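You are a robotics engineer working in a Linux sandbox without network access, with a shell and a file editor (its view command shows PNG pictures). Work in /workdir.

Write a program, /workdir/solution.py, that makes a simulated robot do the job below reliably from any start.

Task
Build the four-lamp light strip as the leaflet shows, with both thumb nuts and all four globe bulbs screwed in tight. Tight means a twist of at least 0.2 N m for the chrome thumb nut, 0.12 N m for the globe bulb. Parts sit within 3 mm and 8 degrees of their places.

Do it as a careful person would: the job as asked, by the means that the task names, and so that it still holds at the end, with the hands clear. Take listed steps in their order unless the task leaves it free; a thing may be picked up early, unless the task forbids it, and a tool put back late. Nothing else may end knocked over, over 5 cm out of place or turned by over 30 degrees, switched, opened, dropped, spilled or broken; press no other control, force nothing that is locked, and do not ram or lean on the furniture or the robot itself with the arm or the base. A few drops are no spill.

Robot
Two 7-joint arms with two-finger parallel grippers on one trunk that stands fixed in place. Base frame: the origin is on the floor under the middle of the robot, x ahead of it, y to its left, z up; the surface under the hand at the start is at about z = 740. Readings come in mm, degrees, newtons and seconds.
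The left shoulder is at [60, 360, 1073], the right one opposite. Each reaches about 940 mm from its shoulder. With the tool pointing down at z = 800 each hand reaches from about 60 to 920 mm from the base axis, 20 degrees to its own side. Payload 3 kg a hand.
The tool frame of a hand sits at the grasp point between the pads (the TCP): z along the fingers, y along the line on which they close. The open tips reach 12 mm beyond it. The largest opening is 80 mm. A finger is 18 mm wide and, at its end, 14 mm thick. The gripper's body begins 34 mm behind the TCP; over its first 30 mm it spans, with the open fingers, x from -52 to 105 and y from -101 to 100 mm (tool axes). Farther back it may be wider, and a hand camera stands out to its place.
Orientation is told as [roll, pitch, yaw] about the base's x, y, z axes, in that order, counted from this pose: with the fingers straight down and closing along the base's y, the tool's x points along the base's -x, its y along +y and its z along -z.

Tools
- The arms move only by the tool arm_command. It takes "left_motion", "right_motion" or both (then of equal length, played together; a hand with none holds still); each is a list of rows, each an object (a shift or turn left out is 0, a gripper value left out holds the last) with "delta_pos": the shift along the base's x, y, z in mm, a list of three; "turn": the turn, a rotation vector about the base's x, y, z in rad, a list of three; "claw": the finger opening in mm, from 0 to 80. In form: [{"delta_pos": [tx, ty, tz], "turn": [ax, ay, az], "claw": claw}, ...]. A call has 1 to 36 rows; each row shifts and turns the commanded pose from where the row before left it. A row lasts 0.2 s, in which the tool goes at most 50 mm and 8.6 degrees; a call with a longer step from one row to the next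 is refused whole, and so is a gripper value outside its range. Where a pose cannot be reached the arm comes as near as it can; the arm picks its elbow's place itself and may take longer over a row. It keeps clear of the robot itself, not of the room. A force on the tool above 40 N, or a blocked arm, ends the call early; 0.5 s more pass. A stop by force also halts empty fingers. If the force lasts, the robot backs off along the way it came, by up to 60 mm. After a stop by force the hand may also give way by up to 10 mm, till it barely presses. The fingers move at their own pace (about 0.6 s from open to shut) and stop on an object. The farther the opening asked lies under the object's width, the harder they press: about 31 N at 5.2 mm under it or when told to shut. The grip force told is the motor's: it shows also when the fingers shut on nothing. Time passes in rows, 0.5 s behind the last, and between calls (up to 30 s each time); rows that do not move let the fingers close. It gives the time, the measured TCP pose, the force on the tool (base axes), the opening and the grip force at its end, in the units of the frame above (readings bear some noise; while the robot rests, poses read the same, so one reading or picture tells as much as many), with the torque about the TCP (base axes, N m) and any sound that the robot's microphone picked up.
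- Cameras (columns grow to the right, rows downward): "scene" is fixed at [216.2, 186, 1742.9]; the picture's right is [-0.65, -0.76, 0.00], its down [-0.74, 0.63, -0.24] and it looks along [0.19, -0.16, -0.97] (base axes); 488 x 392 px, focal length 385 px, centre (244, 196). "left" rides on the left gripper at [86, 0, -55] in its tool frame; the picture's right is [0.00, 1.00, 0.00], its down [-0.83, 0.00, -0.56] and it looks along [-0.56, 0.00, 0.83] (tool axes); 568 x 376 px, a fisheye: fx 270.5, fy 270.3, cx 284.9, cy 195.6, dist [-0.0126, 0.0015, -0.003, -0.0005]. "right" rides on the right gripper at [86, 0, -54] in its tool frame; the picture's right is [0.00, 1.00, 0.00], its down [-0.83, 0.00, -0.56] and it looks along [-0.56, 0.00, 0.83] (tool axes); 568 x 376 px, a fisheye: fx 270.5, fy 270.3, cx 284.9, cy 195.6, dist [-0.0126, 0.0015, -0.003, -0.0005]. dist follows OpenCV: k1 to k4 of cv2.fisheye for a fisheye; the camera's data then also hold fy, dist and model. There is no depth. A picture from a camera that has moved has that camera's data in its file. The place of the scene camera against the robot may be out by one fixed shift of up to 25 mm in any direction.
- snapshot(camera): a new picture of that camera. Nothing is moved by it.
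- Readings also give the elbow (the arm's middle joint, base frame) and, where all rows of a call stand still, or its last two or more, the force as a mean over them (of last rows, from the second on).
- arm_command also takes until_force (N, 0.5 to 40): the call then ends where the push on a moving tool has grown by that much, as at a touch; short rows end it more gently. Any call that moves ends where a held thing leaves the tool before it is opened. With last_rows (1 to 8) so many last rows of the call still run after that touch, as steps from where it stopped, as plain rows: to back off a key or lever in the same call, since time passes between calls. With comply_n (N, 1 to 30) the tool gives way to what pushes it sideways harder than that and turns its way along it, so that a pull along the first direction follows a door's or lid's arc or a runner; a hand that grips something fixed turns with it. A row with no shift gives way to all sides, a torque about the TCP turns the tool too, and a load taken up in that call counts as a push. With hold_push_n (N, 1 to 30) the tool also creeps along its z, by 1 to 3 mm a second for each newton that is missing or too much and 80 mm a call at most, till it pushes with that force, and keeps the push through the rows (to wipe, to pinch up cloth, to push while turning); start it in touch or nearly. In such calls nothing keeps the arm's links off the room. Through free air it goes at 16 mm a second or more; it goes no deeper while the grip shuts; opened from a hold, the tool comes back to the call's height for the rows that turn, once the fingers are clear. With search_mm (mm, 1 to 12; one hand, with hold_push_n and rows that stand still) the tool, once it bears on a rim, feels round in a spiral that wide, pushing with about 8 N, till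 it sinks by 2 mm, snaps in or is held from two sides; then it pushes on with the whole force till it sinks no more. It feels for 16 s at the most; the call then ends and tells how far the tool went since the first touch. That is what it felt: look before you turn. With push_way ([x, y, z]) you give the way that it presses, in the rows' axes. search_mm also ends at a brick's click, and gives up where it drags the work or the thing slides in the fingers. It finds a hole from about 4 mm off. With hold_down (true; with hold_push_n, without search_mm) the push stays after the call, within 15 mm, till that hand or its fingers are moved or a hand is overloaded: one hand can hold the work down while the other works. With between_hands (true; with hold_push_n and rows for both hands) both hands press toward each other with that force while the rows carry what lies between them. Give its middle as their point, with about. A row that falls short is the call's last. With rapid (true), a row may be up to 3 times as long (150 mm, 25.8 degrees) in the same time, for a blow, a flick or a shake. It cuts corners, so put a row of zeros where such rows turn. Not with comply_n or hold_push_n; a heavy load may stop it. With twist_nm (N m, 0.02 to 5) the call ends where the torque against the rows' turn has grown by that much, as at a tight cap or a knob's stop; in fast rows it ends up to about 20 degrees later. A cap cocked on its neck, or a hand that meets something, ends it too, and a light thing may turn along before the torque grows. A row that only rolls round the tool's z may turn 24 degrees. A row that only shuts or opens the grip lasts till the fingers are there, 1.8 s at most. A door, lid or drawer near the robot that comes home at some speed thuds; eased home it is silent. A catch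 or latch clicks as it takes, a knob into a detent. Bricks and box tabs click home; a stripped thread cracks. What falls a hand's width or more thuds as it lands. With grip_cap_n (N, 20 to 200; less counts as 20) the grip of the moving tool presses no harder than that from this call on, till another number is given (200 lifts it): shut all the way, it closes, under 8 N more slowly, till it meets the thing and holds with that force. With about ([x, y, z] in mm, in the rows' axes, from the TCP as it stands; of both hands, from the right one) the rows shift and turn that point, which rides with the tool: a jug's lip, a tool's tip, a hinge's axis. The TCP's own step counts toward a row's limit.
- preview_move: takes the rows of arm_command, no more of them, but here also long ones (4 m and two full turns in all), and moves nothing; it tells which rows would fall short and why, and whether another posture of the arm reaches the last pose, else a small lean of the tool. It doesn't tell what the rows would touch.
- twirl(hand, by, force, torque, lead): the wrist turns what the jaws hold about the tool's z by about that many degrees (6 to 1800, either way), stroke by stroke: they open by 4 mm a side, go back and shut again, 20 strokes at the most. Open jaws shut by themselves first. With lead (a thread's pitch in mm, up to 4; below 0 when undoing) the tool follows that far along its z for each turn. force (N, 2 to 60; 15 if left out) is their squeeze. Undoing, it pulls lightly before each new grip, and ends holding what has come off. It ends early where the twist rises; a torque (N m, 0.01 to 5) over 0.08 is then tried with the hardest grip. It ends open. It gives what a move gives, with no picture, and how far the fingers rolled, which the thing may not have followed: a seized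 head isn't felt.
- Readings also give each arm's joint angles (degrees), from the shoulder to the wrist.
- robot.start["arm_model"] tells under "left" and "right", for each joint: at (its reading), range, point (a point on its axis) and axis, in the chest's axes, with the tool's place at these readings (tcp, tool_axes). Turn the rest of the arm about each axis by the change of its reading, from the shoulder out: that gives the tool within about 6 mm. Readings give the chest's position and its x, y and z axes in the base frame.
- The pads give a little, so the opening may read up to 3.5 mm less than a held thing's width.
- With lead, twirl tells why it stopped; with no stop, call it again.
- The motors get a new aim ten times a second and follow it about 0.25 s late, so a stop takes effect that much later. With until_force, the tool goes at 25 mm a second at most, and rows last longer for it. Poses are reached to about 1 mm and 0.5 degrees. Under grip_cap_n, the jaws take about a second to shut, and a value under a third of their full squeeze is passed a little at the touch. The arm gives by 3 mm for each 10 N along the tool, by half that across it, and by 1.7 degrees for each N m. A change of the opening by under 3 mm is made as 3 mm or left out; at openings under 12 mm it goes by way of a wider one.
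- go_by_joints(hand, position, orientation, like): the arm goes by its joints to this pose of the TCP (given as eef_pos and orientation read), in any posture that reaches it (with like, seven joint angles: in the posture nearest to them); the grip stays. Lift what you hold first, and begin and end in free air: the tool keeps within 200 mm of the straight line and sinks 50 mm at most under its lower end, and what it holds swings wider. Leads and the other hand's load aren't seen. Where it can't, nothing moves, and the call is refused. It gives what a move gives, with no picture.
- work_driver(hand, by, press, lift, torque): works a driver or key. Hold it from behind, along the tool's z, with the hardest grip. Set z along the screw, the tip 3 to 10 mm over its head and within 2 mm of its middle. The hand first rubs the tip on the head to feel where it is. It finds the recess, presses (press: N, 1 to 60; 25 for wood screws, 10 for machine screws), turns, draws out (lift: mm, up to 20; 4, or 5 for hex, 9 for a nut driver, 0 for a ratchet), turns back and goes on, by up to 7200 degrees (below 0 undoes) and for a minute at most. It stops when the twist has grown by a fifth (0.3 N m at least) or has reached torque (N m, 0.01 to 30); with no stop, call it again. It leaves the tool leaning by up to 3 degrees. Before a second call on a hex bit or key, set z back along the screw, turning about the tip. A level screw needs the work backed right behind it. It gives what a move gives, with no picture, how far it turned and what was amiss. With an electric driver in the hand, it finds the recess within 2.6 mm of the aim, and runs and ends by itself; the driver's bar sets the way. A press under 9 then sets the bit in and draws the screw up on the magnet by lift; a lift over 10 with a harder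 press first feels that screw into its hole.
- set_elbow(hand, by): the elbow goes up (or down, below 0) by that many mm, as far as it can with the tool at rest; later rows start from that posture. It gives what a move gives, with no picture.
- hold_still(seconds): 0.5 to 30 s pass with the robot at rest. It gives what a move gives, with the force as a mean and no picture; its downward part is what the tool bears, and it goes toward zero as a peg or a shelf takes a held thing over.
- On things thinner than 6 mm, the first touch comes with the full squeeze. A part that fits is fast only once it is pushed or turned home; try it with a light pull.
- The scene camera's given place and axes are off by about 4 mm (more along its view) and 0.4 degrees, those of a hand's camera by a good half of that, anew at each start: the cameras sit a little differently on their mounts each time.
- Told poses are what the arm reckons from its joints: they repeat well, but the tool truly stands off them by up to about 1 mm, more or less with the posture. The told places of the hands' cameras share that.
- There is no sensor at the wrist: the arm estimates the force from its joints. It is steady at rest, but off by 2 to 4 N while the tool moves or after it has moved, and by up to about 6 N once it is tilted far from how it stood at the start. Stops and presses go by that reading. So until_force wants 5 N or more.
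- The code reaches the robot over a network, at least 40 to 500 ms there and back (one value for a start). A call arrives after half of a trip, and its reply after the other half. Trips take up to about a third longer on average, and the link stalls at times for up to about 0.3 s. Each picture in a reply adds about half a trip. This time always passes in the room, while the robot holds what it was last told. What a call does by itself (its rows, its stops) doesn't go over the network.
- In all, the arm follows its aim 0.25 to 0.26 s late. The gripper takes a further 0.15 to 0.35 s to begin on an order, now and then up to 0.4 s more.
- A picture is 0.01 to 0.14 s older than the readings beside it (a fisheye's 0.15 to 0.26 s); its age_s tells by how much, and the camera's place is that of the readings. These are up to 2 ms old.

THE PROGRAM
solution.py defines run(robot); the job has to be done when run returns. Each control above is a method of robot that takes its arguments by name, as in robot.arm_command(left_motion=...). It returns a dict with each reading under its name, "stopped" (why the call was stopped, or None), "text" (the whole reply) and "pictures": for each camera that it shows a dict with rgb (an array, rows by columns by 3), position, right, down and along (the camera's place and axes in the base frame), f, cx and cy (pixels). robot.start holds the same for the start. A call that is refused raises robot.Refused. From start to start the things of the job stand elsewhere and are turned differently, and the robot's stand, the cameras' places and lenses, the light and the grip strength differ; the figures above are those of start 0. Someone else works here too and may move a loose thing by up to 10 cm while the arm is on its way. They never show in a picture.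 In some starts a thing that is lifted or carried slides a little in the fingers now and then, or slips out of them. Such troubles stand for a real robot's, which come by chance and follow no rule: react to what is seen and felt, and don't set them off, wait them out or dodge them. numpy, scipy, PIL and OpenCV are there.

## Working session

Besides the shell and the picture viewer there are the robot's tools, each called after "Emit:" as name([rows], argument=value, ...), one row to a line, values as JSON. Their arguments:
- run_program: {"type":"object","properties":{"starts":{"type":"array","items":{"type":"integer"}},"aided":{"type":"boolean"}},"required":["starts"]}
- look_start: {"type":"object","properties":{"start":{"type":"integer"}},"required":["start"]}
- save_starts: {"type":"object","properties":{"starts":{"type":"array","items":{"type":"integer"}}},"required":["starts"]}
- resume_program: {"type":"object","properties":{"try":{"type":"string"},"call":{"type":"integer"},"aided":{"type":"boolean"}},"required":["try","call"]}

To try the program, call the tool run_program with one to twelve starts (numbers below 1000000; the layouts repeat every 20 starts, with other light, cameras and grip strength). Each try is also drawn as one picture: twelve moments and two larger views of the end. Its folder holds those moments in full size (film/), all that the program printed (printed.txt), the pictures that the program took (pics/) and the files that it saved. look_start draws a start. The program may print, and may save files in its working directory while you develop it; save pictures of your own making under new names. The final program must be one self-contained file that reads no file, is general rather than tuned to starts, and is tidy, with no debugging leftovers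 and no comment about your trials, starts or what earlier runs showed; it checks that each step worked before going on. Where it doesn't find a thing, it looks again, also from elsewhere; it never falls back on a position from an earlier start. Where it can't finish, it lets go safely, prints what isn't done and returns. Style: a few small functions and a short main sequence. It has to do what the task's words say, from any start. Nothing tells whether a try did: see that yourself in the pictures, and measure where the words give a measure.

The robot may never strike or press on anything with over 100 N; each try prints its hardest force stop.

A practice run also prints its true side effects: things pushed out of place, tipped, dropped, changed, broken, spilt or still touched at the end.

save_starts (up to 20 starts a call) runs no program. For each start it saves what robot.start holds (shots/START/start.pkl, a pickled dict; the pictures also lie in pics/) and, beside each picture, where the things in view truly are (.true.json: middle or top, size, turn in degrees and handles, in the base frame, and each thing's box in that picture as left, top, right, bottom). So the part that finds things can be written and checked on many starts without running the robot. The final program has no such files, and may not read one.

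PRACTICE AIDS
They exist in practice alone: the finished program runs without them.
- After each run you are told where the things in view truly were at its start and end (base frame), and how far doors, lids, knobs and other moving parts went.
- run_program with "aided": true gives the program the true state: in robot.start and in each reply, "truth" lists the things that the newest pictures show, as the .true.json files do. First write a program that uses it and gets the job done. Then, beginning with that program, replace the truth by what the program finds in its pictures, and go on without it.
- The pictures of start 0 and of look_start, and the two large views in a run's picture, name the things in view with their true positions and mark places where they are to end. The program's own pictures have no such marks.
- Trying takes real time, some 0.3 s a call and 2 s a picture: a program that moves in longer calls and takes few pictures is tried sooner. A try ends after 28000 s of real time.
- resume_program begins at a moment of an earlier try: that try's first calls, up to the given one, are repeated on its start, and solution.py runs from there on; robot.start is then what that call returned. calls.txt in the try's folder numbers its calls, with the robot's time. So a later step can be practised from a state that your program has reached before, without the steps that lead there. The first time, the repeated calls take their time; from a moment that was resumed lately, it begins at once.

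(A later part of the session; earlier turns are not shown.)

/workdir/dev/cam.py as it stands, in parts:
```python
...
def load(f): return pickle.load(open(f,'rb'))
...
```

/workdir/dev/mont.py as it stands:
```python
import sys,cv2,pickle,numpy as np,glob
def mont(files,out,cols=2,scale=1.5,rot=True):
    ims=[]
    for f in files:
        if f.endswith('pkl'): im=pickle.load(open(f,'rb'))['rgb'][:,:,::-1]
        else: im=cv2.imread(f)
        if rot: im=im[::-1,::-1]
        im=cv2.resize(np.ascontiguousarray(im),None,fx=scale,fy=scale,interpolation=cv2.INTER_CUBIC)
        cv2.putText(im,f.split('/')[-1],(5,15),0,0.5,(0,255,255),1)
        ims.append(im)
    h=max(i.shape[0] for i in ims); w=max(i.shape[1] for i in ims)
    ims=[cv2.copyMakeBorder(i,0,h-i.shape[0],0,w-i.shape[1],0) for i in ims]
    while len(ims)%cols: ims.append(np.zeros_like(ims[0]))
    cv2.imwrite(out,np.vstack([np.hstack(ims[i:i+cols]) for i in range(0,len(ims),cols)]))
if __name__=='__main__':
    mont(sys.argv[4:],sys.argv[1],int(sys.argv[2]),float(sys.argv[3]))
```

```bash
cd /workdir; python3 - <<'E'
import json,glob,numpy as np
for s in range(123,135):
    fs=sorted(glob.glob(f'runs/056_start{s}/pics/*_left.json'))[9:]
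    out=[]
    for f in fs:
        j=json.load(open(f)); p=np.array(j['position']); r,d,a=(np.array(j[k]) for k in('right','down','along'))
        # tool axes from camera axes
        z=-0.56*d+0.83*a; x=-0.83*d-0.56*a
        tcp=p-86*x+55*z
        tilt=np.degrees(np.arccos(-z[2]/np.linalg.norm(z)))
        out.append(f"{f.split('/')[-1][:3]}:{tcp[0]:.0f},{tcp[1]:.0f},{tcp[2]:.0f}"+(f"*{tilt:.0f}" if tilt>5 else ""))
    print(s,' '.join(out)); print()
E
```

```text
123 041:334,-55,861 043:334,-55,820 053:485,-3,818 060:485,-3,848 064:334,155,861 067:334,155,820 076:486,103,818 082:486,103,849 087:334,-120,860 089:334,-120,820 098:486,-107,818 104:486,-107,848 109:334,221,862 111:334,220,820 120:486,206,818 126:485,206,847 131:334,15,836 133:333,15,795 141:485,-55,825 147:485,-56,827 151:334,85,835 153:333,85,794 161:486,154,824 167:486,155,827 171:573,50,837 173:573,50,796 181:486,50,833 189:485,49,833 206:486,49,832*6 214:485,49,827*11 218:398,13,834 220:398,16,793 228:485,-55,823 258:396,85,834 260:397,85,793 267:485,156,822 295:485,-2,855 299:398,-56,839 302:397,-55,798 309:483,-1,837 314:483,-2,853 317:484,102,855 321:396,155,839 323:397,155,798 331:484,103,836 336:483,103,852 339:483,-108,855 343:394,-123,839 345:395,-123,798 352:484,-107,837 359:484,-108,852 362:482,207,855 366:395,221,839 368:397,222,797 375:485,208,836 380:484,208,852 383:484,-1,854 388:419,-195,890 390:420,-195,850 397:486,-1,889 406:484,102,855 410:418,295,891 412:419,295,850 419:484,102,888 428:485,-107,855 432:334,-194,890 434:335,-195,849 441:485,-107,889 450:483,208,855 454:333,295,890 456:335,296,849 463:485,207,890

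124 043:333,-55,860 045:333,-55,819 056:485,-2,817 062:486,-3,848 067:334,155,859 069:334,154,820 079:485,101,817 085:486,102,848 089:333,-120,860 092:334,-120,819 101:485,-108,817 107:485,-107,847 112:333,221,861 114:332,221,819 123:485,207,816 129:485,207,846 133:333,15,836 136:333,15,794 144:485,-55,824 149:485,-56,826 154:334,85,835 156:334,85,794 164:484,155,822 170:485,155,826 174:573,47,835 176:573,50,795 184:485,51,832 192:484,51,825 197:397,15,833 199:397,15,792 209:436,80,880*15 212:437,-50,880*15 215:396,-26,880*15 220:407,6,833 222:407,5,792 230:486,-55,822 260:397,85,833 262:396,85,792 270:484,155,821 298:485,-3,854 302:398,-55,839 305:397,-55,797 312:483,-2,837 317:484,-2,853 320:485,102,854 324:397,156,838 326:397,156,797 334:484,103,835 339:484,103,852 342:484,-107,854 346:395,-122,838 348:395,-122,797 355:483,-107,837 361:484,-107,852 364:485,208,854 368:398,221,838 370:397,222,797 377:486,208,836 382:486,207,849 385:484,-2,853 390:417,-194,889 392:419,-195,848 399:484,-3,888 408:484,102,854 412:421,297,890 414:419,296,848 421:484,103,888 430:483,-106,854 434:332,-193,890 436:334,-195,848 443:484,-108,889 452:485,209,854 456:337,296,889 458:335,295,848 465:484,206,888

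125 043:335,-54,861 046:334,-53,820 056:487,-1,818 062:485,-1,849 067:333,156,860 070:333,156,820 079:485,104,818 085:485,103,848 090:335,-119,861 092:334,-118,820 102:486,-104,818 108:486,-106,847 113:334,221,861 115:334,222,820 124:486,208,819 130:485,208,849 135:333,16,835 137:334,16,794 145:486,-54,824 151:486,-54,827 155:334,87,836 158:333,87,794 165:485,157,824 171:485,156,827 176:573,51,836 178:573,51,795 186:485,50,832 194:485,50,826 198:397,17,834 200:397,17,793 209:485,-54,822 239:397,87,834 241:397,87,792 248:484,158,822 254:485,156,822 259:485,157,820 264:486,156,820 269:485,156,820 275:486,157,819 280:486,156,819 285:487,158,819 290:485,155,819 296:487,155,819 324:485,-2,855 328:397,-52,839 331:397,-53,798 338:485,-0,837 344:485,-0,851 347:485,104,854 351:398,157,839 353:397,157,798 361:485,105,837 367:485,104,851 370:485,-105,855 374:396,-120,839 376:397,-120,798 384:485,-105,837 389:484,-105,853 392:486,210,854 396:398,223,838 398:397,224,797 405:485,210,837 410:486,210,837 417:487,208,856 420:484,-0,855 424:418,-192,890 426:419,-193,849 433:484,-1,888 442:486,105,854 446:422,298,890 448:419,296,849 455:486,103,889 464:483,-105,855 468:334,-191,890 470:335,-193,849 477:486,-106,889 486:486,210,854 490:336,297,890 492:335,295,849 499:485,207,889

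126 042:332,-55,860 044:333,-56,819 054:485,-3,817 061:485,-3,846 065:334,155,861 068:333,154,820 077:485,102,818 083:485,102,847 088:334,-121,860 090:333,-121,819 099:485,-108,818 105:485,-108,847 110:333,220,861 112:334,219,820 121:486,206,817 127:485,206,847 131:334,14,835 134:333,15,795 142:485,-55,824 147:485,-55,828 152:334,85,835 154:333,85,793 162:485,155,824 168:485,155,826 172:573,49,835 175:573,49,794 182:485,49,832 190:484,49,827 195:397,16,833 199:437,81,880*15 202:437,-50,879*15 206:396,-26,880*15 211:343,-68,833 213:343,-67,792 221:485,-55,822 226:485,-56,821 256:397,85,834 258:397,84,792 265:484,155,821 293:486,-3,853 297:397,-54,839 300:397,-55,798 307:485,-2,837 312:484,-2,852 315:485,103,854 319:397,156,838 321:397,155,797 329:485,103,836 334:485,104,851 337:485,-108,854 341:396,-123,838 343:396,-123,797 350:484,-107,835 356:484,-107,849 359:485,209,854 363:397,222,838 365:397,222,797 372:485,207,836 377:486,208,852 380:484,-2,854 385:417,-194,889 387:419,-196,849 394:484,-4,889 403:486,104,854 407:421,296,890 409:419,294,849 416:485,102,888 425:483,-106,854 429:333,-193,890 431:335,-195,849 438:484,-108,888 447:486,208,853 451:337,297,890 453:336,295,848 460:484,206,888

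127 041:333,-56,859 043:333,-55,818 053:485,-3,816 060:485,-3,847 064:333,155,859 067:333,154,818 076:486,101,815 082:486,101,845 087:333,-121,859 089:334,-120,819 098:486,-107,818 104:486,-106,847 109:333,220,859 111:332,220,819 120:485,206,818 126:484,206,848 131:332,15,833 133:333,15,792 141:484,-55,823 147:485,-54,825 155:334,85,833 157:334,85,792 165:486,154,821 171:485,155,824 175:573,49,835 177:573,49,793 185:485,49,830 193:484,49,825 197:396,16,831 200:396,16,790 208:484,-55,820 239:395,85,833 241:396,84,791 248:485,154,821 253:486,154,820 259:485,154,820 264:486,154,820 269:485,154,821 274:486,155,820 280:486,153,819 285:486,155,820 290:485,153,821 295:486,153,820 323:486,-3,852 327:397,-54,836 329:397,-54,795 337:485,-2,834 342:484,-2,850 345:485,103,853 349:397,155,837 351:396,155,796 358:484,103,834 364:484,103,851 367:483,-108,852 371:396,-123,837 373:396,-123,796 380:484,-109,836 385:484,-108,851 389:486,208,852 393:397,221,837 395:396,222,796 402:485,207,835 407:487,205,834 412:485,207,834*7 417:486,207,834*7 423:485,207,850*7 426:484,-3,852 430:417,-194,888 432:419,-195,847 439:483,-4,887 448:485,103,853 452:422,296,889 454:419,295,848 461:484,101,888 470:482,-108,853 474:333,-194,888 476:334,-195,848 483:484,-109,888 492:487,208,852 496:338,296,888 498:335,294,848 505:484,207,888

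128 044:333,-56,859 047:333,-55,818 057:486,-3,816 063:485,-3,847 068:333,155,859 070:333,154,817 080:484,102,816 086:485,102,847 091:333,-122,859 093:333,-121,818 103:484,-107,815 108:485,-107,845 113:334,219,859 116:333,219,818 125:486,206,816 132:485,206,848 136:332,14,834 138:333,15,792 146:485,-56,822 152:485,-56,825 156:333,85,833 159:333,84,793 166:485,154,823 172:485,154,825 177:573,47,834 179:572,48,794 188:485,46,836 196:483,47,831 199:396,14,831 201:397,15,791 210:484,-56,819 241:396,85,832 243:396,84,791 250:484,155,821 278:484,-3,853 283:396,-55,838 285:396,-55,796 292:484,-2,835 297:483,-2,849 300:484,102,853 304:396,155,837 307:396,155,796 314:484,102,836 319:484,103,847 322:484,-109,852 326:395,-123,837 328:395,-124,796 336:484,-110,836 341:484,-109,848 344:485,206,853 348:396,220,837 350:396,220,796 358:485,207,835 363:486,206,851 366:484,-4,853 370:417,-195,889 372:419,-196,848 379:484,-4,888 389:484,102,853 393:420,295,889 395:418,294,848 402:483,101,888 411:484,-108,853 415:333,-195,888 417:335,-196,848 424:486,-108,887 433:486,206,853 437:336,295,889 439:335,294,847 446:485,208,888

129 044:332,-57,860 047:335,-56,820 057:487,-5,819 063:486,-5,848 068:334,154,861 071:333,153,820 081:486,101,818 087:486,101,849 091:334,-122,860 094:334,-121,820 103:486,-108,817 109:486,-107,847 114:334,220,861 116:333,219,820 125:484,207,818 131:484,207,849 135:333,14,835 138:333,14,794 146:484,-57,824 151:485,-56,826 159:335,84,835 162:334,85,795 169:486,154,823 175:486,154,827 179:573,49,836 182:573,48,795 192:561,114,880*15 195:561,-16,880*15 198:520,8,880*15 203:575,49,837 205:574,50,795 213:486,48,832 220:484,49,826 225:397,15,833 227:397,15,792 235:486,-56,823 266:397,84,834 268:397,84,793 275:485,155,823 303:485,-3,855 308:397,-55,838 310:398,-55,798 317:485,-2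,836 322:485,-3,852 325:486,101,854 329:398,155,838 331:397,154,798 339:486,102,837 344:486,102,852 347:484,-108,855 351:397,-123,839 353:397,-124,798 361:485,-109,837 366:485,-109,850 369:485,207,854 373:398,221,839 375:398,220,797 382:485,206,837 388:487,206,852 391:485,-3,854 395:418,-195,890 397:420,-196,849 404:485,-4,889 415:487,102,854 419:422,295,890 421:420,294,849 429:486,101,889 438:484,-108,855 442:334,-194,889 444:335,-196,849 451:485,-109,889 460:486,207,855 464:338,296,890 466:336,295,849 473:485,206,890

130 043:332,-55,859 045:333,-55,818 056:485,-3,816 062:485,-3,847 067:333,154,859 069:333,154,818 079:485,102,816 085:485,102,848 089:333,-120,859 092:333,-120,818 101:485,-106,815 107:484,-108,846 112:333,219,859 114:332,219,819 123:483,206,817 129:484,207,848 133:333,15,834 136:333,15,793 144:485,-56,823 149:485,-56,825 154:334,86,834 156:333,85,793 164:485,154,822 170:485,154,825 174:572,49,835 176:573,49,795 184:485,49,832 192:485,49,824 196:397,16,833 199:396,15,792 207:485,-55,821 238:397,86,833 240:396,84,792 247:485,155,821 253:485,154,820 258:486,154,820 263:486,154,820 268:485,155,820 274:485,155,820 279:485,154,820 284:486,156,820 289:484,154,820 295:486,153,820 324:485,-3,853 328:395,-54,838 331:396,-55,796 338:482,-3,835 343:483,-2,851 346:484,103,853 350:397,156,837 352:396,156,796 360:484,103,835 365:484,103,851 368:483,-108,853 372:395,-121,838 374:396,-123,796 381:483,-108,836 387:482,-108,853 389:485,207,853 393:397,220,837 395:396,222,796 402:484,208,836 407:485,207,851 410:484,-2,853 415:417,-194,889 417:419,-195,848 424:484,-3,887 433:485,103,853 437:419,295,889 439:420,295,848 446:485,103,888 455:482,-108,853 459:332,-194,889 461:334,-195,848 468:484,-109,888 477:486,207,853 481:336,295,888 483:335,294,848 490:485,207,889

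131 042:333,-55,860 045:333,-55,819 055:485,-3,817 061:486,-4,849 066:334,154,860 068:334,155,820 078:485,102,818 084:486,102,849 088:334,-120,861 091:334,-120,820 100:486,-108,817 106:486,-107,849 111:334,221,861 113:333,221,820 122:485,207,818 128:485,206,848 132:333,15,836 135:334,15,795 143:486,-55,824 148:486,-54,827 153:335,85,835 155:334,84,794 163:486,154,825 169:486,153,828 173:573,48,837 175:573,49,796 183:485,48,832 191:485,48,825 195:397,14,834 198:397,14,793 205:485,-56,822 235:399,86,834 237:397,84,792 245:486,155,822 274:486,-2,855 279:397,-54,839 281:397,-55,798 288:485,-1,837 293:485,-1,852 296:485,103,855 300:398,156,839 302:398,156,798 310:486,104,838 315:485,103,853 318:485,-107,854 322:396,-122,839 324:396,-123,797 332:484,-108,837 337:484,-108,849 340:485,207,854 344:397,221,838 346:397,222,798 353:487,208,838 359:487,207,853 362:485,-2,854 366:418,-193,891 368:419,-195,850 375:485,-3,890 384:485,104,854 388:421,297,890 390:420,296,849 397:484,103,889 406:483,-107,855 410:333,-193,891 412:334,-195,850 419:484,-107,890 428:486,207,855 432:337,296,890 434:336,295,850 441:485,207,889

132 044:332,-57,860 047:333,-56,820 057:486,-4,817 063:486,-3,848 068:333,154,860 070:333,154,819 080:486,101,817 086:485,101,846 090:333,-122,861 093:332,-122,820 102:485,-108,819 108:485,-107,848 113:333,220,861 115:334,220,820 124:486,206,819 130:485,205,849 135:333,14,835 137:333,14,794 145:484,-56,823 151:484,-56,826 155:333,85,835 158:333,85,794 165:485,156,824 171:485,155,827 179:573,48,836 181:573,49,795 189:485,49,831 197:484,48,826 201:397,15,834 204:396,15,792 211:485,-55,822 241:396,84,833 243:396,84,792 250:485,154,822 256:484,154,821 284:485,-3,854 289:396,-55,839 291:397,-55,798 298:484,-3,837 303:483,-4,834 308:482,-5,853 312:484,101,854 316:397,155,838 318:396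,155,797 325:484,102,837 330:483,102,852 333:483,-108,854 338:394,-123,838 340:395,-123,798 347:483,-107,837 352:483,-108,849 355:483,206,854 359:396,221,838 362:396,221,797 369:484,206,836 374:485,206,852 377:484,-4,854 381:417,-195,890 383:418,-196,849 391:486,-5,889 400:485,102,855 404:420,296,890 406:419,295,850 413:484,101,890 422:482,-108,855 426:332,-195,890 428:335,-196,849 435:486,-108,889 444:483,206,854 448:336,295,890 450:335,295,849 457:485,206,888

133 042:333,-56,859 044:333,-54,818 056:446,36,878*15 060:446,-94,878*15 064:406,-70,879*15 069:320,-28,840 072:322,-28,799 089:431,564,879*15 092:431,435,879*15 095:390,458,879*15 104:400,502,847 106:400,502,806 115:486,-2,816 121:485,-3,845 125:333,155,859 127:333,155,818 136:484,102,816 142:484,103,847 146:332,-120,859 148:332,-120,818 158:411,-55,879*15 161:411,-184,879*15 164:370,-160,879*15 169:331,-121,859 171:331,-122,818 180:485,-107,816 185:485,-107,844 189:334,220,860 191:333,219,819 200:485,207,817 205:484,207,846 210:333,15,834 212:334,16,793 219:486,-56,821 225:486,-56,825 229:334,86,834 231:334,85,793 238:485,153,823 244:485,154,826 248:572,50,834 250:573,50,794 258:485,49,830 266:484,50,825 271:397,16,832 273:397,16,791 281:484,-54,820 310:398,87,832 312:396,85,791 321:485,155,820 349:486,-2,852 353:396,-55,838 355:396,-54,797 363:483,-2,835 368:483,-2,853 370:484,104,853 374:398,156,837 376:397,156,797 383:483,103,835 388:484,102,851 391:483,-108,853 396:394,-122,837 398:395,-123,797 405:483,-108,836 410:483,-107,851 413:483,208,853 417:397,222,837 419:397,222,796 427:485,208,834 432:485,207,851 435:484,-3,853 439:416,-193,888 441:419,-194,848 448:484,-3,888 457:484,103,853 461:420,297,889 463:419,296,848 470:483,102,888 479:484,-108,853 483:332,-193,889 485:334,-194,847 492:485,-107,887 501:484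,208,853 505:337,297,889 507:335,296,848 514:484,207,889

134 043:332,-54,860 045:333,-56,818 050:411,10,879*15 054:411,-120,879*15 057:370,-96,880*15 062:344,-19,860 065:344,-18,819 074:485,-3,816 080:485,-3,844 085:333,155,860 087:333,154,818 096:485,102,816 102:485,102,846 106:332,-120,860 109:332,-120,819 118:485,-107,817 124:485,-107,846 128:333,221,861 131:333,221,818 140:485,207,815 145:484,207,845 150:333,15,835 152:332,15,793 160:484,-56,823 165:484,-56,826 170:333,85,834 172:332,85,793 179:484,153,823 185:484,154,826 189:572,49,835 192:572,48,794 200:484,48,840 208:483,48,834 213:396,15,833 215:396,15,792 223:485,-56,821 254:397,86,832 256:395,84,792 263:484,154,822 291:485,-3,853 295:396,-54,838 298:397,-55,797 305:485,-2,836 310:484,-2,851 313:485,103,853 317:397,156,838 319:396,155,797 327:485,103,836 332:485,104,851 335:484,-107,854 339:394,-122,838 341:395,-122,796 348:483,-107,837 354:483,-106,851 357:484,208,853 361:397,222,837 363:395,222,797 370:484,207,836 375:484,207,851 378:483,-2,853 383:416,-193,889 385:418,-195,849 392:484,-3,888 401:483,104,853 405:420,296,889 407:419,295,848 414:484,101,889 423:482,-107,853 427:331,-193,889 429:333,-195,848 436:484,-108,888 445:485,208,853 449:336,297,889 451:334,296,848 458:484,207,889
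```

```bash
cd /workdir; r=runs/056_start; python3 dev/mont.py m.png 3 0.9 ${r}124/pics/197_left.png ${r}124/pics/199_left.png ${r}124/pics/209_left.png ${r}126/pics/190_left.png ${r}126/pics/195_left.png ${r}126/pics/202_left.png ${r}129/pics/179_left.png ${r}129/pics/182_left.png ${r}129/pics/192_left.png ${r}133/pics/146_left.png ${r}133/pics/148_left.png ${r}133/pics/158_left.png ${r}134/pics/043_left.png ${r}134/pics/045_left.png ${r}134/pics/050_left.png;  python3 dev/mont.py m1.png 3 1.0 ${r}125/pics/239_left.png ${r}125/pics/241_left.png ${r}125/pics/248_left.png ${r}127/pics/239_left.png ${r}127/pics/241_left.png ${r}127/pics/248_left.png ${r}130/pics/238_left.png ${r}130/pics/240_left.png ${r}130/pics/247_left.png ${r}131/pics/235_left.png ${r}131/pics/237_left.png ${r}131/pics/245_left.png; for s in 124:198,208 129:181,191 133:43,55 133:147,157 134:44,50; do echo $s; sed -n "${s#*:}p" ${r}${s%:*}/calls.txt | tr '\n' ';'; echo; done
```

```text
124:198,208
198 367.3 s arm_command;199 433.3 s twirl;200 440.0 s arm_command;201 521.6 s twirl;202 523.9 s arm_command;203 525.3 s arm_command;204 526.5 s arm_command;205 527.6 s arm_command;206 528.8 s arm_command;207 529.9 s arm_command;208 531.0 s arm_command;
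129:181,191
181 375.4 s arm_command;182 382.7 s arm_command;183 384.8 s arm_command;184 386.3 s arm_command;185 388.8 s arm_command;186 389.2 s snapshot;187 390.5 s preview_move;188 391.8 s arm_command;189 396.9 s arm_command;190 397.3 s snapshot;191 400.4 s arm_command;
133:43,55
43 91.3 s preview_move;44 92.4 s arm_command;45 94.7 s arm_command;46 94.8 s snapshot;47 95.0 s preview_move;48 97.2 s arm_command;49 97.3 s snapshot;50 97.6 s preview_move;51 101.5 s arm_command;52 101.7 s snapshot;53 131.9 s preview_move;54 134.8 s arm_command;55 136.5 s arm_command;
133:147,157
147 338.5 s arm_command;148 341.4 s arm_command;149 342.6 s arm_command;150 342.8 s preview_move;151 344.5 s arm_command;152 347.9 s arm_command;153 349.5 s arm_command;154 349.6 s snapshot;155 351.2 s arm_command;156 353.7 s arm_command;157 355.1 s arm_command;
134:44,50
44 92.9 s preview_move;45 96.9 s arm_command;46 97.2 s snapshot;47 127.5 s preview_move;48 130.2 s arm_command;49 131.9 s arm_command;50 132.2 s snapshot;
```

View /workdir/m.png

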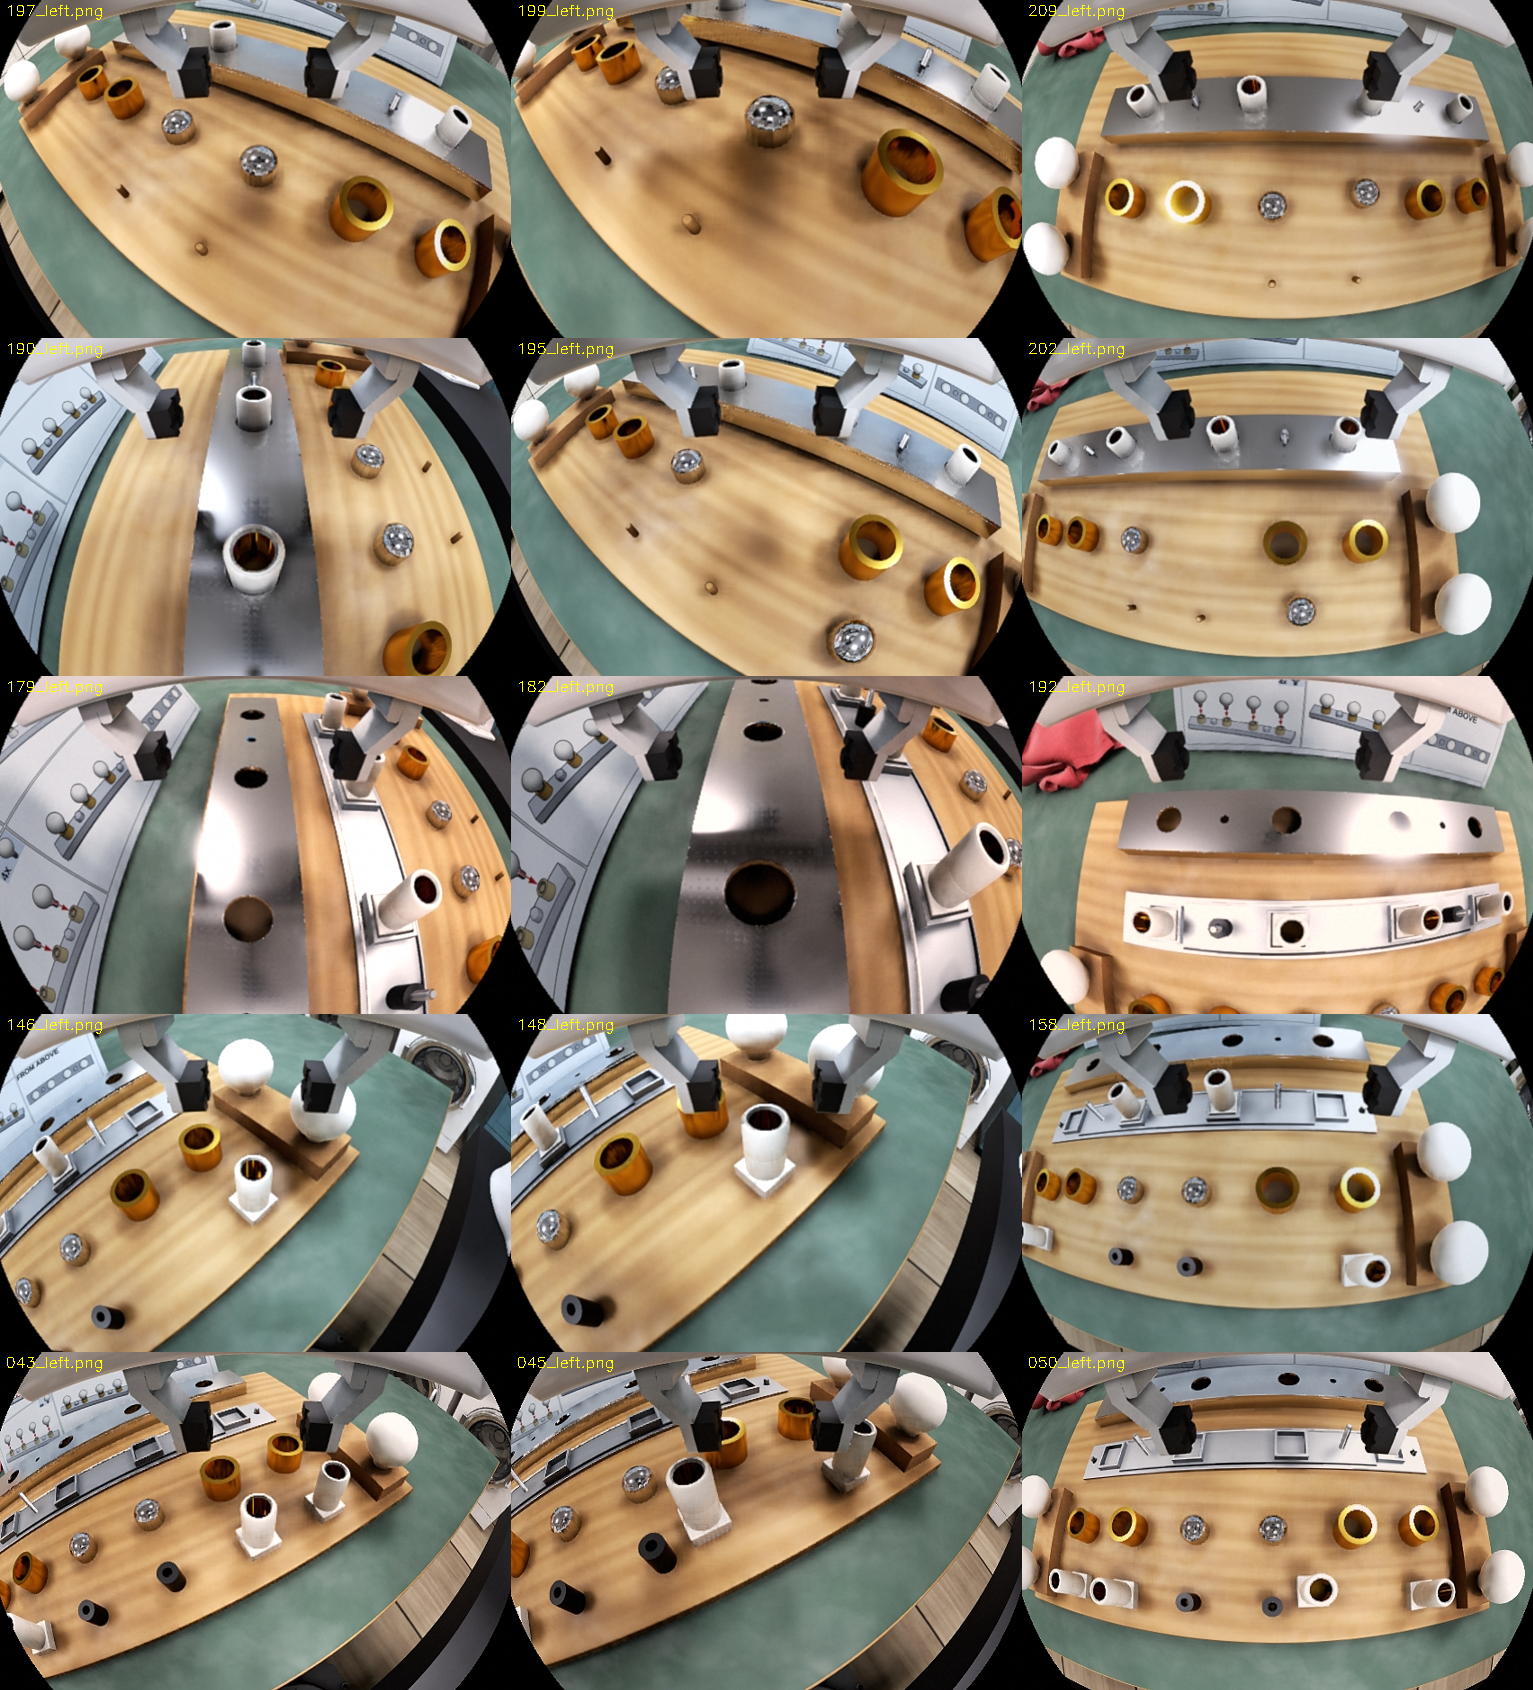

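View /workdir/m1.png

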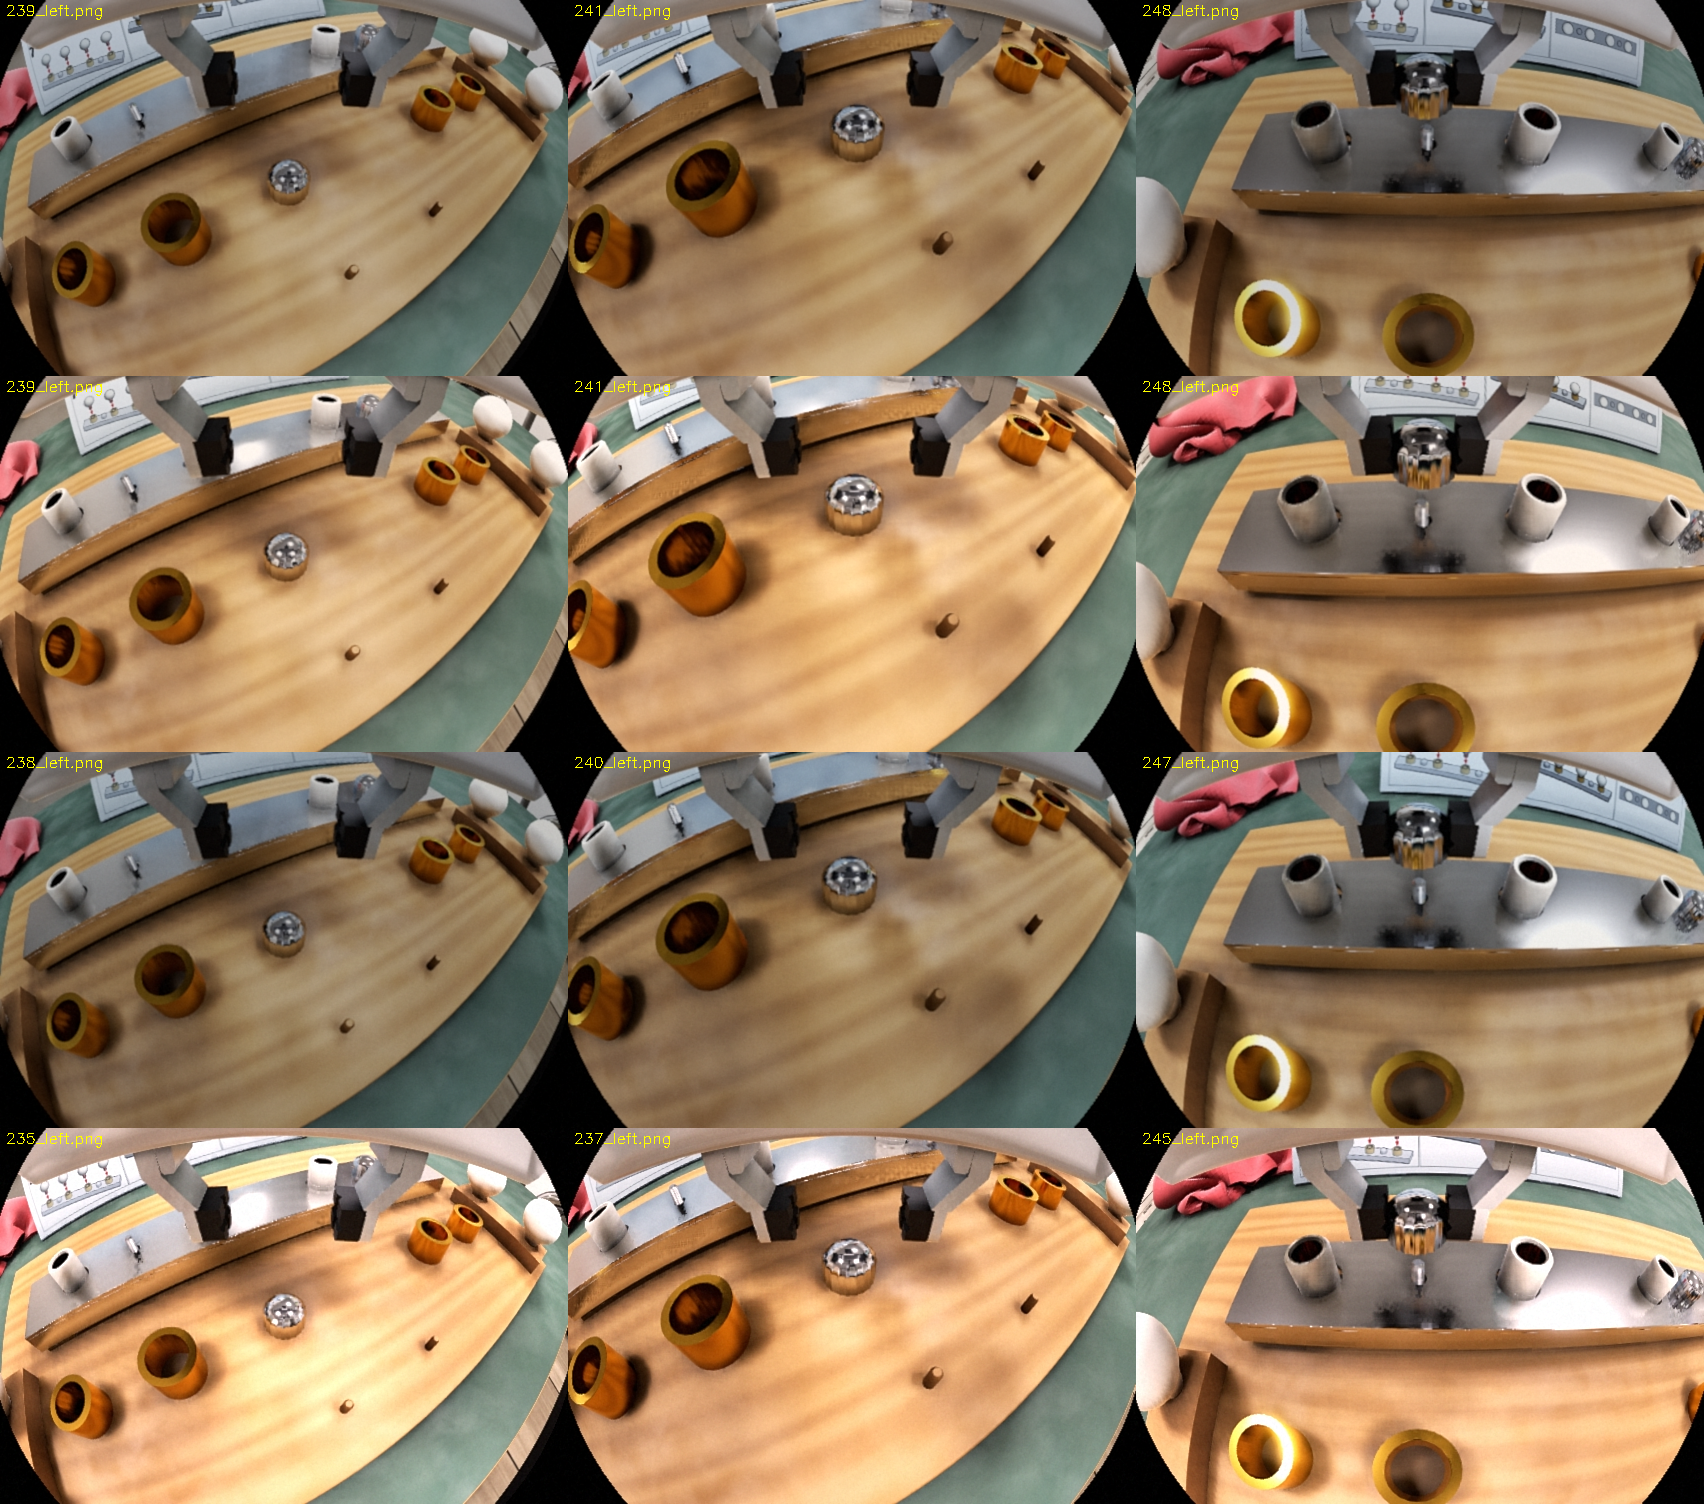

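```bash
cd /workdir; cat src/z.py; cat dev/e_raise.py; cat dev/replay.py | head -60; python3 - <<'E'
import json,glob,numpy as np
for d in sorted(glob.glob('runs/0[45]*_start*')):
    fs=sorted(glob.glob(d+'/pics/*_left.json'))[9:]
    c={-55:0,155:0}
    for f in fs:
        j=json.load(open(f)); p=np.array(j['position']); r,dd,a=(np.array(j[k]) for k in('right','down','along'))
        z=-0.56*dd+0.83*a; x=-0.83*dd-0.56*a
        tcp=p-86*x+55*z
        for y in c:
            if abs(tcp[0]-485)<6 and abs(tcp[1]-y)<6 and 810<tcp[2]<832: c[y]+=1
    if c[155]>2: print(d,c[-55]-2,c[155]-2)
E
```

```text
# ---- development wrapper
import pickle, time, functools
np.set_printoptions(precision=2, suppress=True, linewidth=200)
_LOG = open('log.txt', 'w'); _B = [None]; _N = [0]; _TR = [None]
def log(*a, loud=False):
    t = _B[0].hand.state['time_s'] if _B[0] else 0
    print('%6.1f' % t, *a, file=_LOG, flush=True)
    if loud: print('%.0f' % t, *a)
def _ts(t): return '%s %s yaw %.2f tilt %.1f' % (t.kind.name if t.kind else '', t.pos, t.yaw, t.tilt) + (' mid %s' % t.middle if t.tilt > 10 else '')
_WORD = {'lampholder': 'lampholder', 'spacer': 'spacer', 'thumb nut': 'nut', 'sleeve': 'sleeve', 'bulb': 'bulb', 'cover': 'cover', 'back pan': 'pan'}
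def _true(t):
    T = [o for o in (_TR[0] or []) if _WORD[t.kind.name] in o['name']]
    if not T: return ''
    o = min(T, key=lambda o: np.linalg.norm(np.array(o['centre']) - t.world([0, 0, t.kind.height / 2])))
    return 'TRUE %s foot %s yaw %s tilt %s' % (o['centre'], o['foot_top_z'][0], o['yaw'], o['tilt'])
def _look(self):
    rep = self.robot.snapshot(camera='left'); p = rep['pictures']['left']; _TR[0] = rep.get('truth')
    v = View(p, self.hand.tool, float(self.hand.read('opening')), self.mount)
    d = dict(p); d['state'] = {k: x for k, x in self.hand.state.items() if k != 'pictures'}; d['truth'] = _TR[0]
    d['things'] = [(t.kind.name, t.pos.copy(), t.axes.copy()) for t in self.things]; d['mount'] = (self.mount.pos, self.mount.axes)
    d['held'] = self.things.index(self.held) if self.held else None
    pickle.dump(d, open('v%03d.pkl' % _N[0], 'wb')); log('look', _N[0], v.tool.pos, self.hand.read('orientation'), 'cmd', self.hand.pos, self.hand.angles); _N[0] += 1
    return v
Bench.look = _look
def _hook(owner, name, after):
    f = getattr(owner, name) if owner else globals()[name]
    @functools.wraps(f)
    def g(*a, **k):
        t0 = time.time(); r = f(*a, **k); after(r, time.time() - t0, *a, **k); return r
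    setattr(owner, name, g) if owner else globals().__setitem__(name, g)
_hook(Bench, '__init__', lambda r, dt, b, robot: _B.__setitem__(0, b))
def _extra(st): return ' | '.join(l[:230] for l in st['text'].split('\n') if not l.startswith(('stops so far', 'time_s', 'left_', 'right_', 'chest', 'left joints', 'right joints', 'truth')))
def _send(r, dt, h, rows, **g):
    x = _extra(h.state)
    if x and not g: log('  reply', h.read('eef_pos'), h.read('opening'), x, loud=not r)
_hook(Hand, 'send', _send)
_hook(Bench, 'lower', lambda r, dt, b, z, **k: log('  lower', '%.1f' % z, r, b.hand.read('eef_pos'), 'F', b.hand.read('force'), _extra(b.hand.state)[:110]))
_hook(Hand, 'twirl', lambda r, dt, h, t: log('  twirl', r, h.read('eef_pos'), h.read('orientation'), h.angles, _extra(h.state)))
_hook(None, 'survey', lambda r, dt, b: log('survey %.0fs' % dt, 'mount', b.mount.pos, 'board %.2f' % b.board_z, _ts(b.pan)))
_hook(None, 'search', lambda r, dt, v, kind, *a, **k: log('  search %.0fs' % dt, [('%.2f' % s, _ts(t)) for s, t in r]))
_hook(None, 'find_again', lambda r, dt, b, p: log('FOUND AGAIN', _ts(p), _true(p), loud=True))
_hook(None, 'measure', lambda r, dt, b, v, p: log('  measure', r, _ts(p), np.array(evidence([v], p, b.others(p) if p in b.things else [])), _true(p)))
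_hook(Bench, 'hold', lambda r, dt, b, p: log('  hold', b.width, b.grasp.pos))
_hook(None, 'measure_grasp', lambda r, dt, b, v, *k: log('  grasp', b.grasp.pos, 'axis', b.grasp.axes[:, 2] * 57.3, _ts(v.tool.carrying(b.grasp)), np.array(evidence([v], v.tool.carrying(b.grasp), b.others(b.held))), _true(b.held)))
_hook(None, 'seat_of', lambda r, dt, b, s, a, view=None: view and log('  seat', _ts(r)))
_hook(None, 'insert', lambda r, dt, b, s, a: log('  inserted', r))
_hook(None, 'place', lambda r, dt, b, s, a: log('DONE', s.kind.name, a, 'real %.0fs' % dt))
_hook(None, 'screw_in', lambda r, dt, b, p, t: log('TIGHT', 'real %.0fs' % dt))
_hook(None, 'nip_up', lambda r, dt, h: log('  nip', r))
_hook(None, 'follow', lambda r, dt, v, T, O: log('  follow', _ts(T[0])))
_hook(Hand, 'turn_exactly', lambda r, dt, h, y: log('  exact %.2f' % y, h.read('orientation'), h.read('eef_pos')))
_hook(Hand, 'wobble_down', lambda r, dt, h, y: log('  wobble', h.read('eef_pos'), h.read('force'), h.read('ft_torque'), _extra(h.state)[:60]))
_hook(None, 'sight_holder', lambda r, dt, b, a: log('  sight', _ts(nearest(b.things, HOLDER, b.pan.world([a, 0, 0]))), _true(nearest(b.things, HOLDER, b.pan.world([a, 0, 0])))))
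_hook(Bench, 'travel', lambda r, dt, b, p, a, *k, **kw: abs(a[1]) > 30 and log('  tilted', p, a, b.hand.read('joint angles'), 'elbow', b.hand.read('elbow')))
_hook(None, 'set_aside', lambda r, dt, b: log('SET ASIDE', loud=True))
_hook(None, 'first_to_take', lambda r, dt, b, p: r is not p and log('IN THE WAY', _ts(r), loud=True))

_hook(Bench, 'unwind', lambda r, dt, b: log('  joints', b.hand.read('joint angles'), 'UNWOUND' if abs(b.hand.pos[2] - b.board_z - 200) < 3 else ''))
_hook(None, 'inspect_bulb', lambda r, dt, b, p: log('  inspected', _ts(p), p.axes[:, 2], _true(p)))
_run_once = run
def run(robot):
    _run_once(robot)
    raise SystemError('practice build: not to be submitted')
exec(open('/workdir/dev/lib.py').read())
import json
from PIL import Image
def rel_tool(pk):
    p=pickle.load(open(pk,'rb')); v=load(pk,Thing(None,np.zeros(3)))
    return v.told.seeing(v.tool),p
def from_png(f,rel,proto,mount,opening=80):
    j=json.load(open(f.replace('.png','.json'))); p=dict(proto)
    p.update({k:j[k] for k in j if k in p}); p['rgb']=np.array(Image.open(f).convert('RGB'))
    for k in ('position','right','down','along'): p[k]=np.array(j[k],float)
    v=View(p,None,opening,mount); v.tool=v.told.carrying(rel); return v
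runs/043_start5 1 1
runs/043_start6 2 2
runs/044_start1 1 1
runs/045_start4 2 1
runs/045_start9 2 1
runs/046_start100 1 1
runs/046_start101 1 1
runs/046_start102 1 4
runs/046_start103 1 1
runs/046_start104 1 1
runs/046_start105 1 1
runs/046_start106 1 1
runs/046_start107 1 1
runs/046_start108 1 2
runs/046_start109 2 1
runs/048_start110 1 10
runs/048_start111 1 1
runs/048_start112 1 1
runs/048_start113 1 1
runs/048_start114 2 1
runs/048_start115 1 1
runs/048_start117 1 1
runs/048_start118 1 1
runs/048_start119 1 1
runs/048_start120 1 12
runs/048_start121 1 10
runs/051_start2 1 1
runs/051_start6 1 7
runs/052_start122 1 1
runs/053_start1 4 1
runs/053_start6 1 1
runs/054_start11 1 11
runs/054_start12 1 1
runs/054_start7 3 1
runs/054_start8 3 1
runs/054_start9 1 15
runs/055_start13 1 1
runs/055_start14 2 1
runs/055_start15 4 1
runs/056_start123 1 1
runs/056_start124 1 1
runs/056_start125 1 10
runs/056_start126 2 1
runs/056_start127 1 10
runs/056_start128 1 1
runs/056_start129 1 1
runs/056_start130 1 10
runs/056_start131 1 1
runs/056_start132 1 2
runs/056_start133 1 1
runs/056_start134 1 1
```

```bash
cd /workdir; for d in 051_start6 054_start11 054_start9; do echo "=== $d"; awk '/TIGHT/{n++} n==1' runs/$d/log.txt | cut -c1-230 | head -95; done
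```

```text
=== 051_start6
=== 054_start11
=== 054_start9
```

```bash
cd /workdir; for d in 051_start6 054_start11 054_start9; do echo "=== $d"; ls runs/$d | head -4; grep -n "DONE\|TIGHT" runs/$d/log.txt | head -12; done
```

```text
=== 051_start6
calls.txt
film
film.png
log.txt
90: 328.9 DONE lampholder -52.5 real 651s
127: 416.1 DONE lampholder 52.5 real 193s
202: 681.8 DONE lampholder -157.5 real 658s
222: 711.1 DONE lampholder 157.5 real 54s
242: 739.7 DONE spacer -105.0 real 38s
262: 768.3 DONE spacer 105.0 real 43s
285: 804.4 DONE cover 0.0 real 60s
319: 876.5 DONE thumb nut -105.0 real 127s
403:1037.0 DONE thumb nut 105.0 real 294s
473:1239.5 DONE sleeve -52.5 real 302s
516:1325.2 DONE sleeve 52.5 real 133s
=== 054_start11
calls.txt
film
film.png
log.txt
36: 100.1 DONE lampholder -52.5 real 44s
56: 127.1 DONE lampholder 52.5 real 39s
76: 155.0 DONE lampholder -157.5 real 45s
96: 183.7 DONE lampholder 157.5 real 45s
116: 211.7 DONE spacer -105.0 real 40s
136: 239.8 DONE spacer 105.0 real 39s
177: 309.2 DONE cover 0.0 real 144s
253: 568.0 DONE thumb nut -105.0 real 432s
416: 955.7 DONE thumb nut 105.0 real 619s
439: 989.4 DONE sleeve -52.5 real 44s
482:1069.7 DONE sleeve 52.5 real 110s
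525:1155.2 DONE sleeve -157.5 real 121s
=== 054_start9
calls.txt
film
film.png
log.txt
36: 115.5 DONE lampholder -52.5 real 53s
56: 147.8 DONE lampholder 52.5 real 45s
76: 180.8 DONE lampholder -157.5 real 50s
96: 214.8 DONE lampholder 157.5 real 52s
116: 248.5 DONE spacer -105.0 real 44s
136: 281.6 DONE spacer 105.0 real 44s
159: 324.8 DONE cover 0.0 real 66s
230: 578.2 DONE thumb nut -105.0 real 384s
406:1031.9 DONE thumb nut 105.0 real 785s
429:1070.6 DONE sleeve -52.5 real 50s
547:1449.8 DONE sleeve 52.5 real 479s
612:1635.6 DONE sleeve -157.5 real 246s
```

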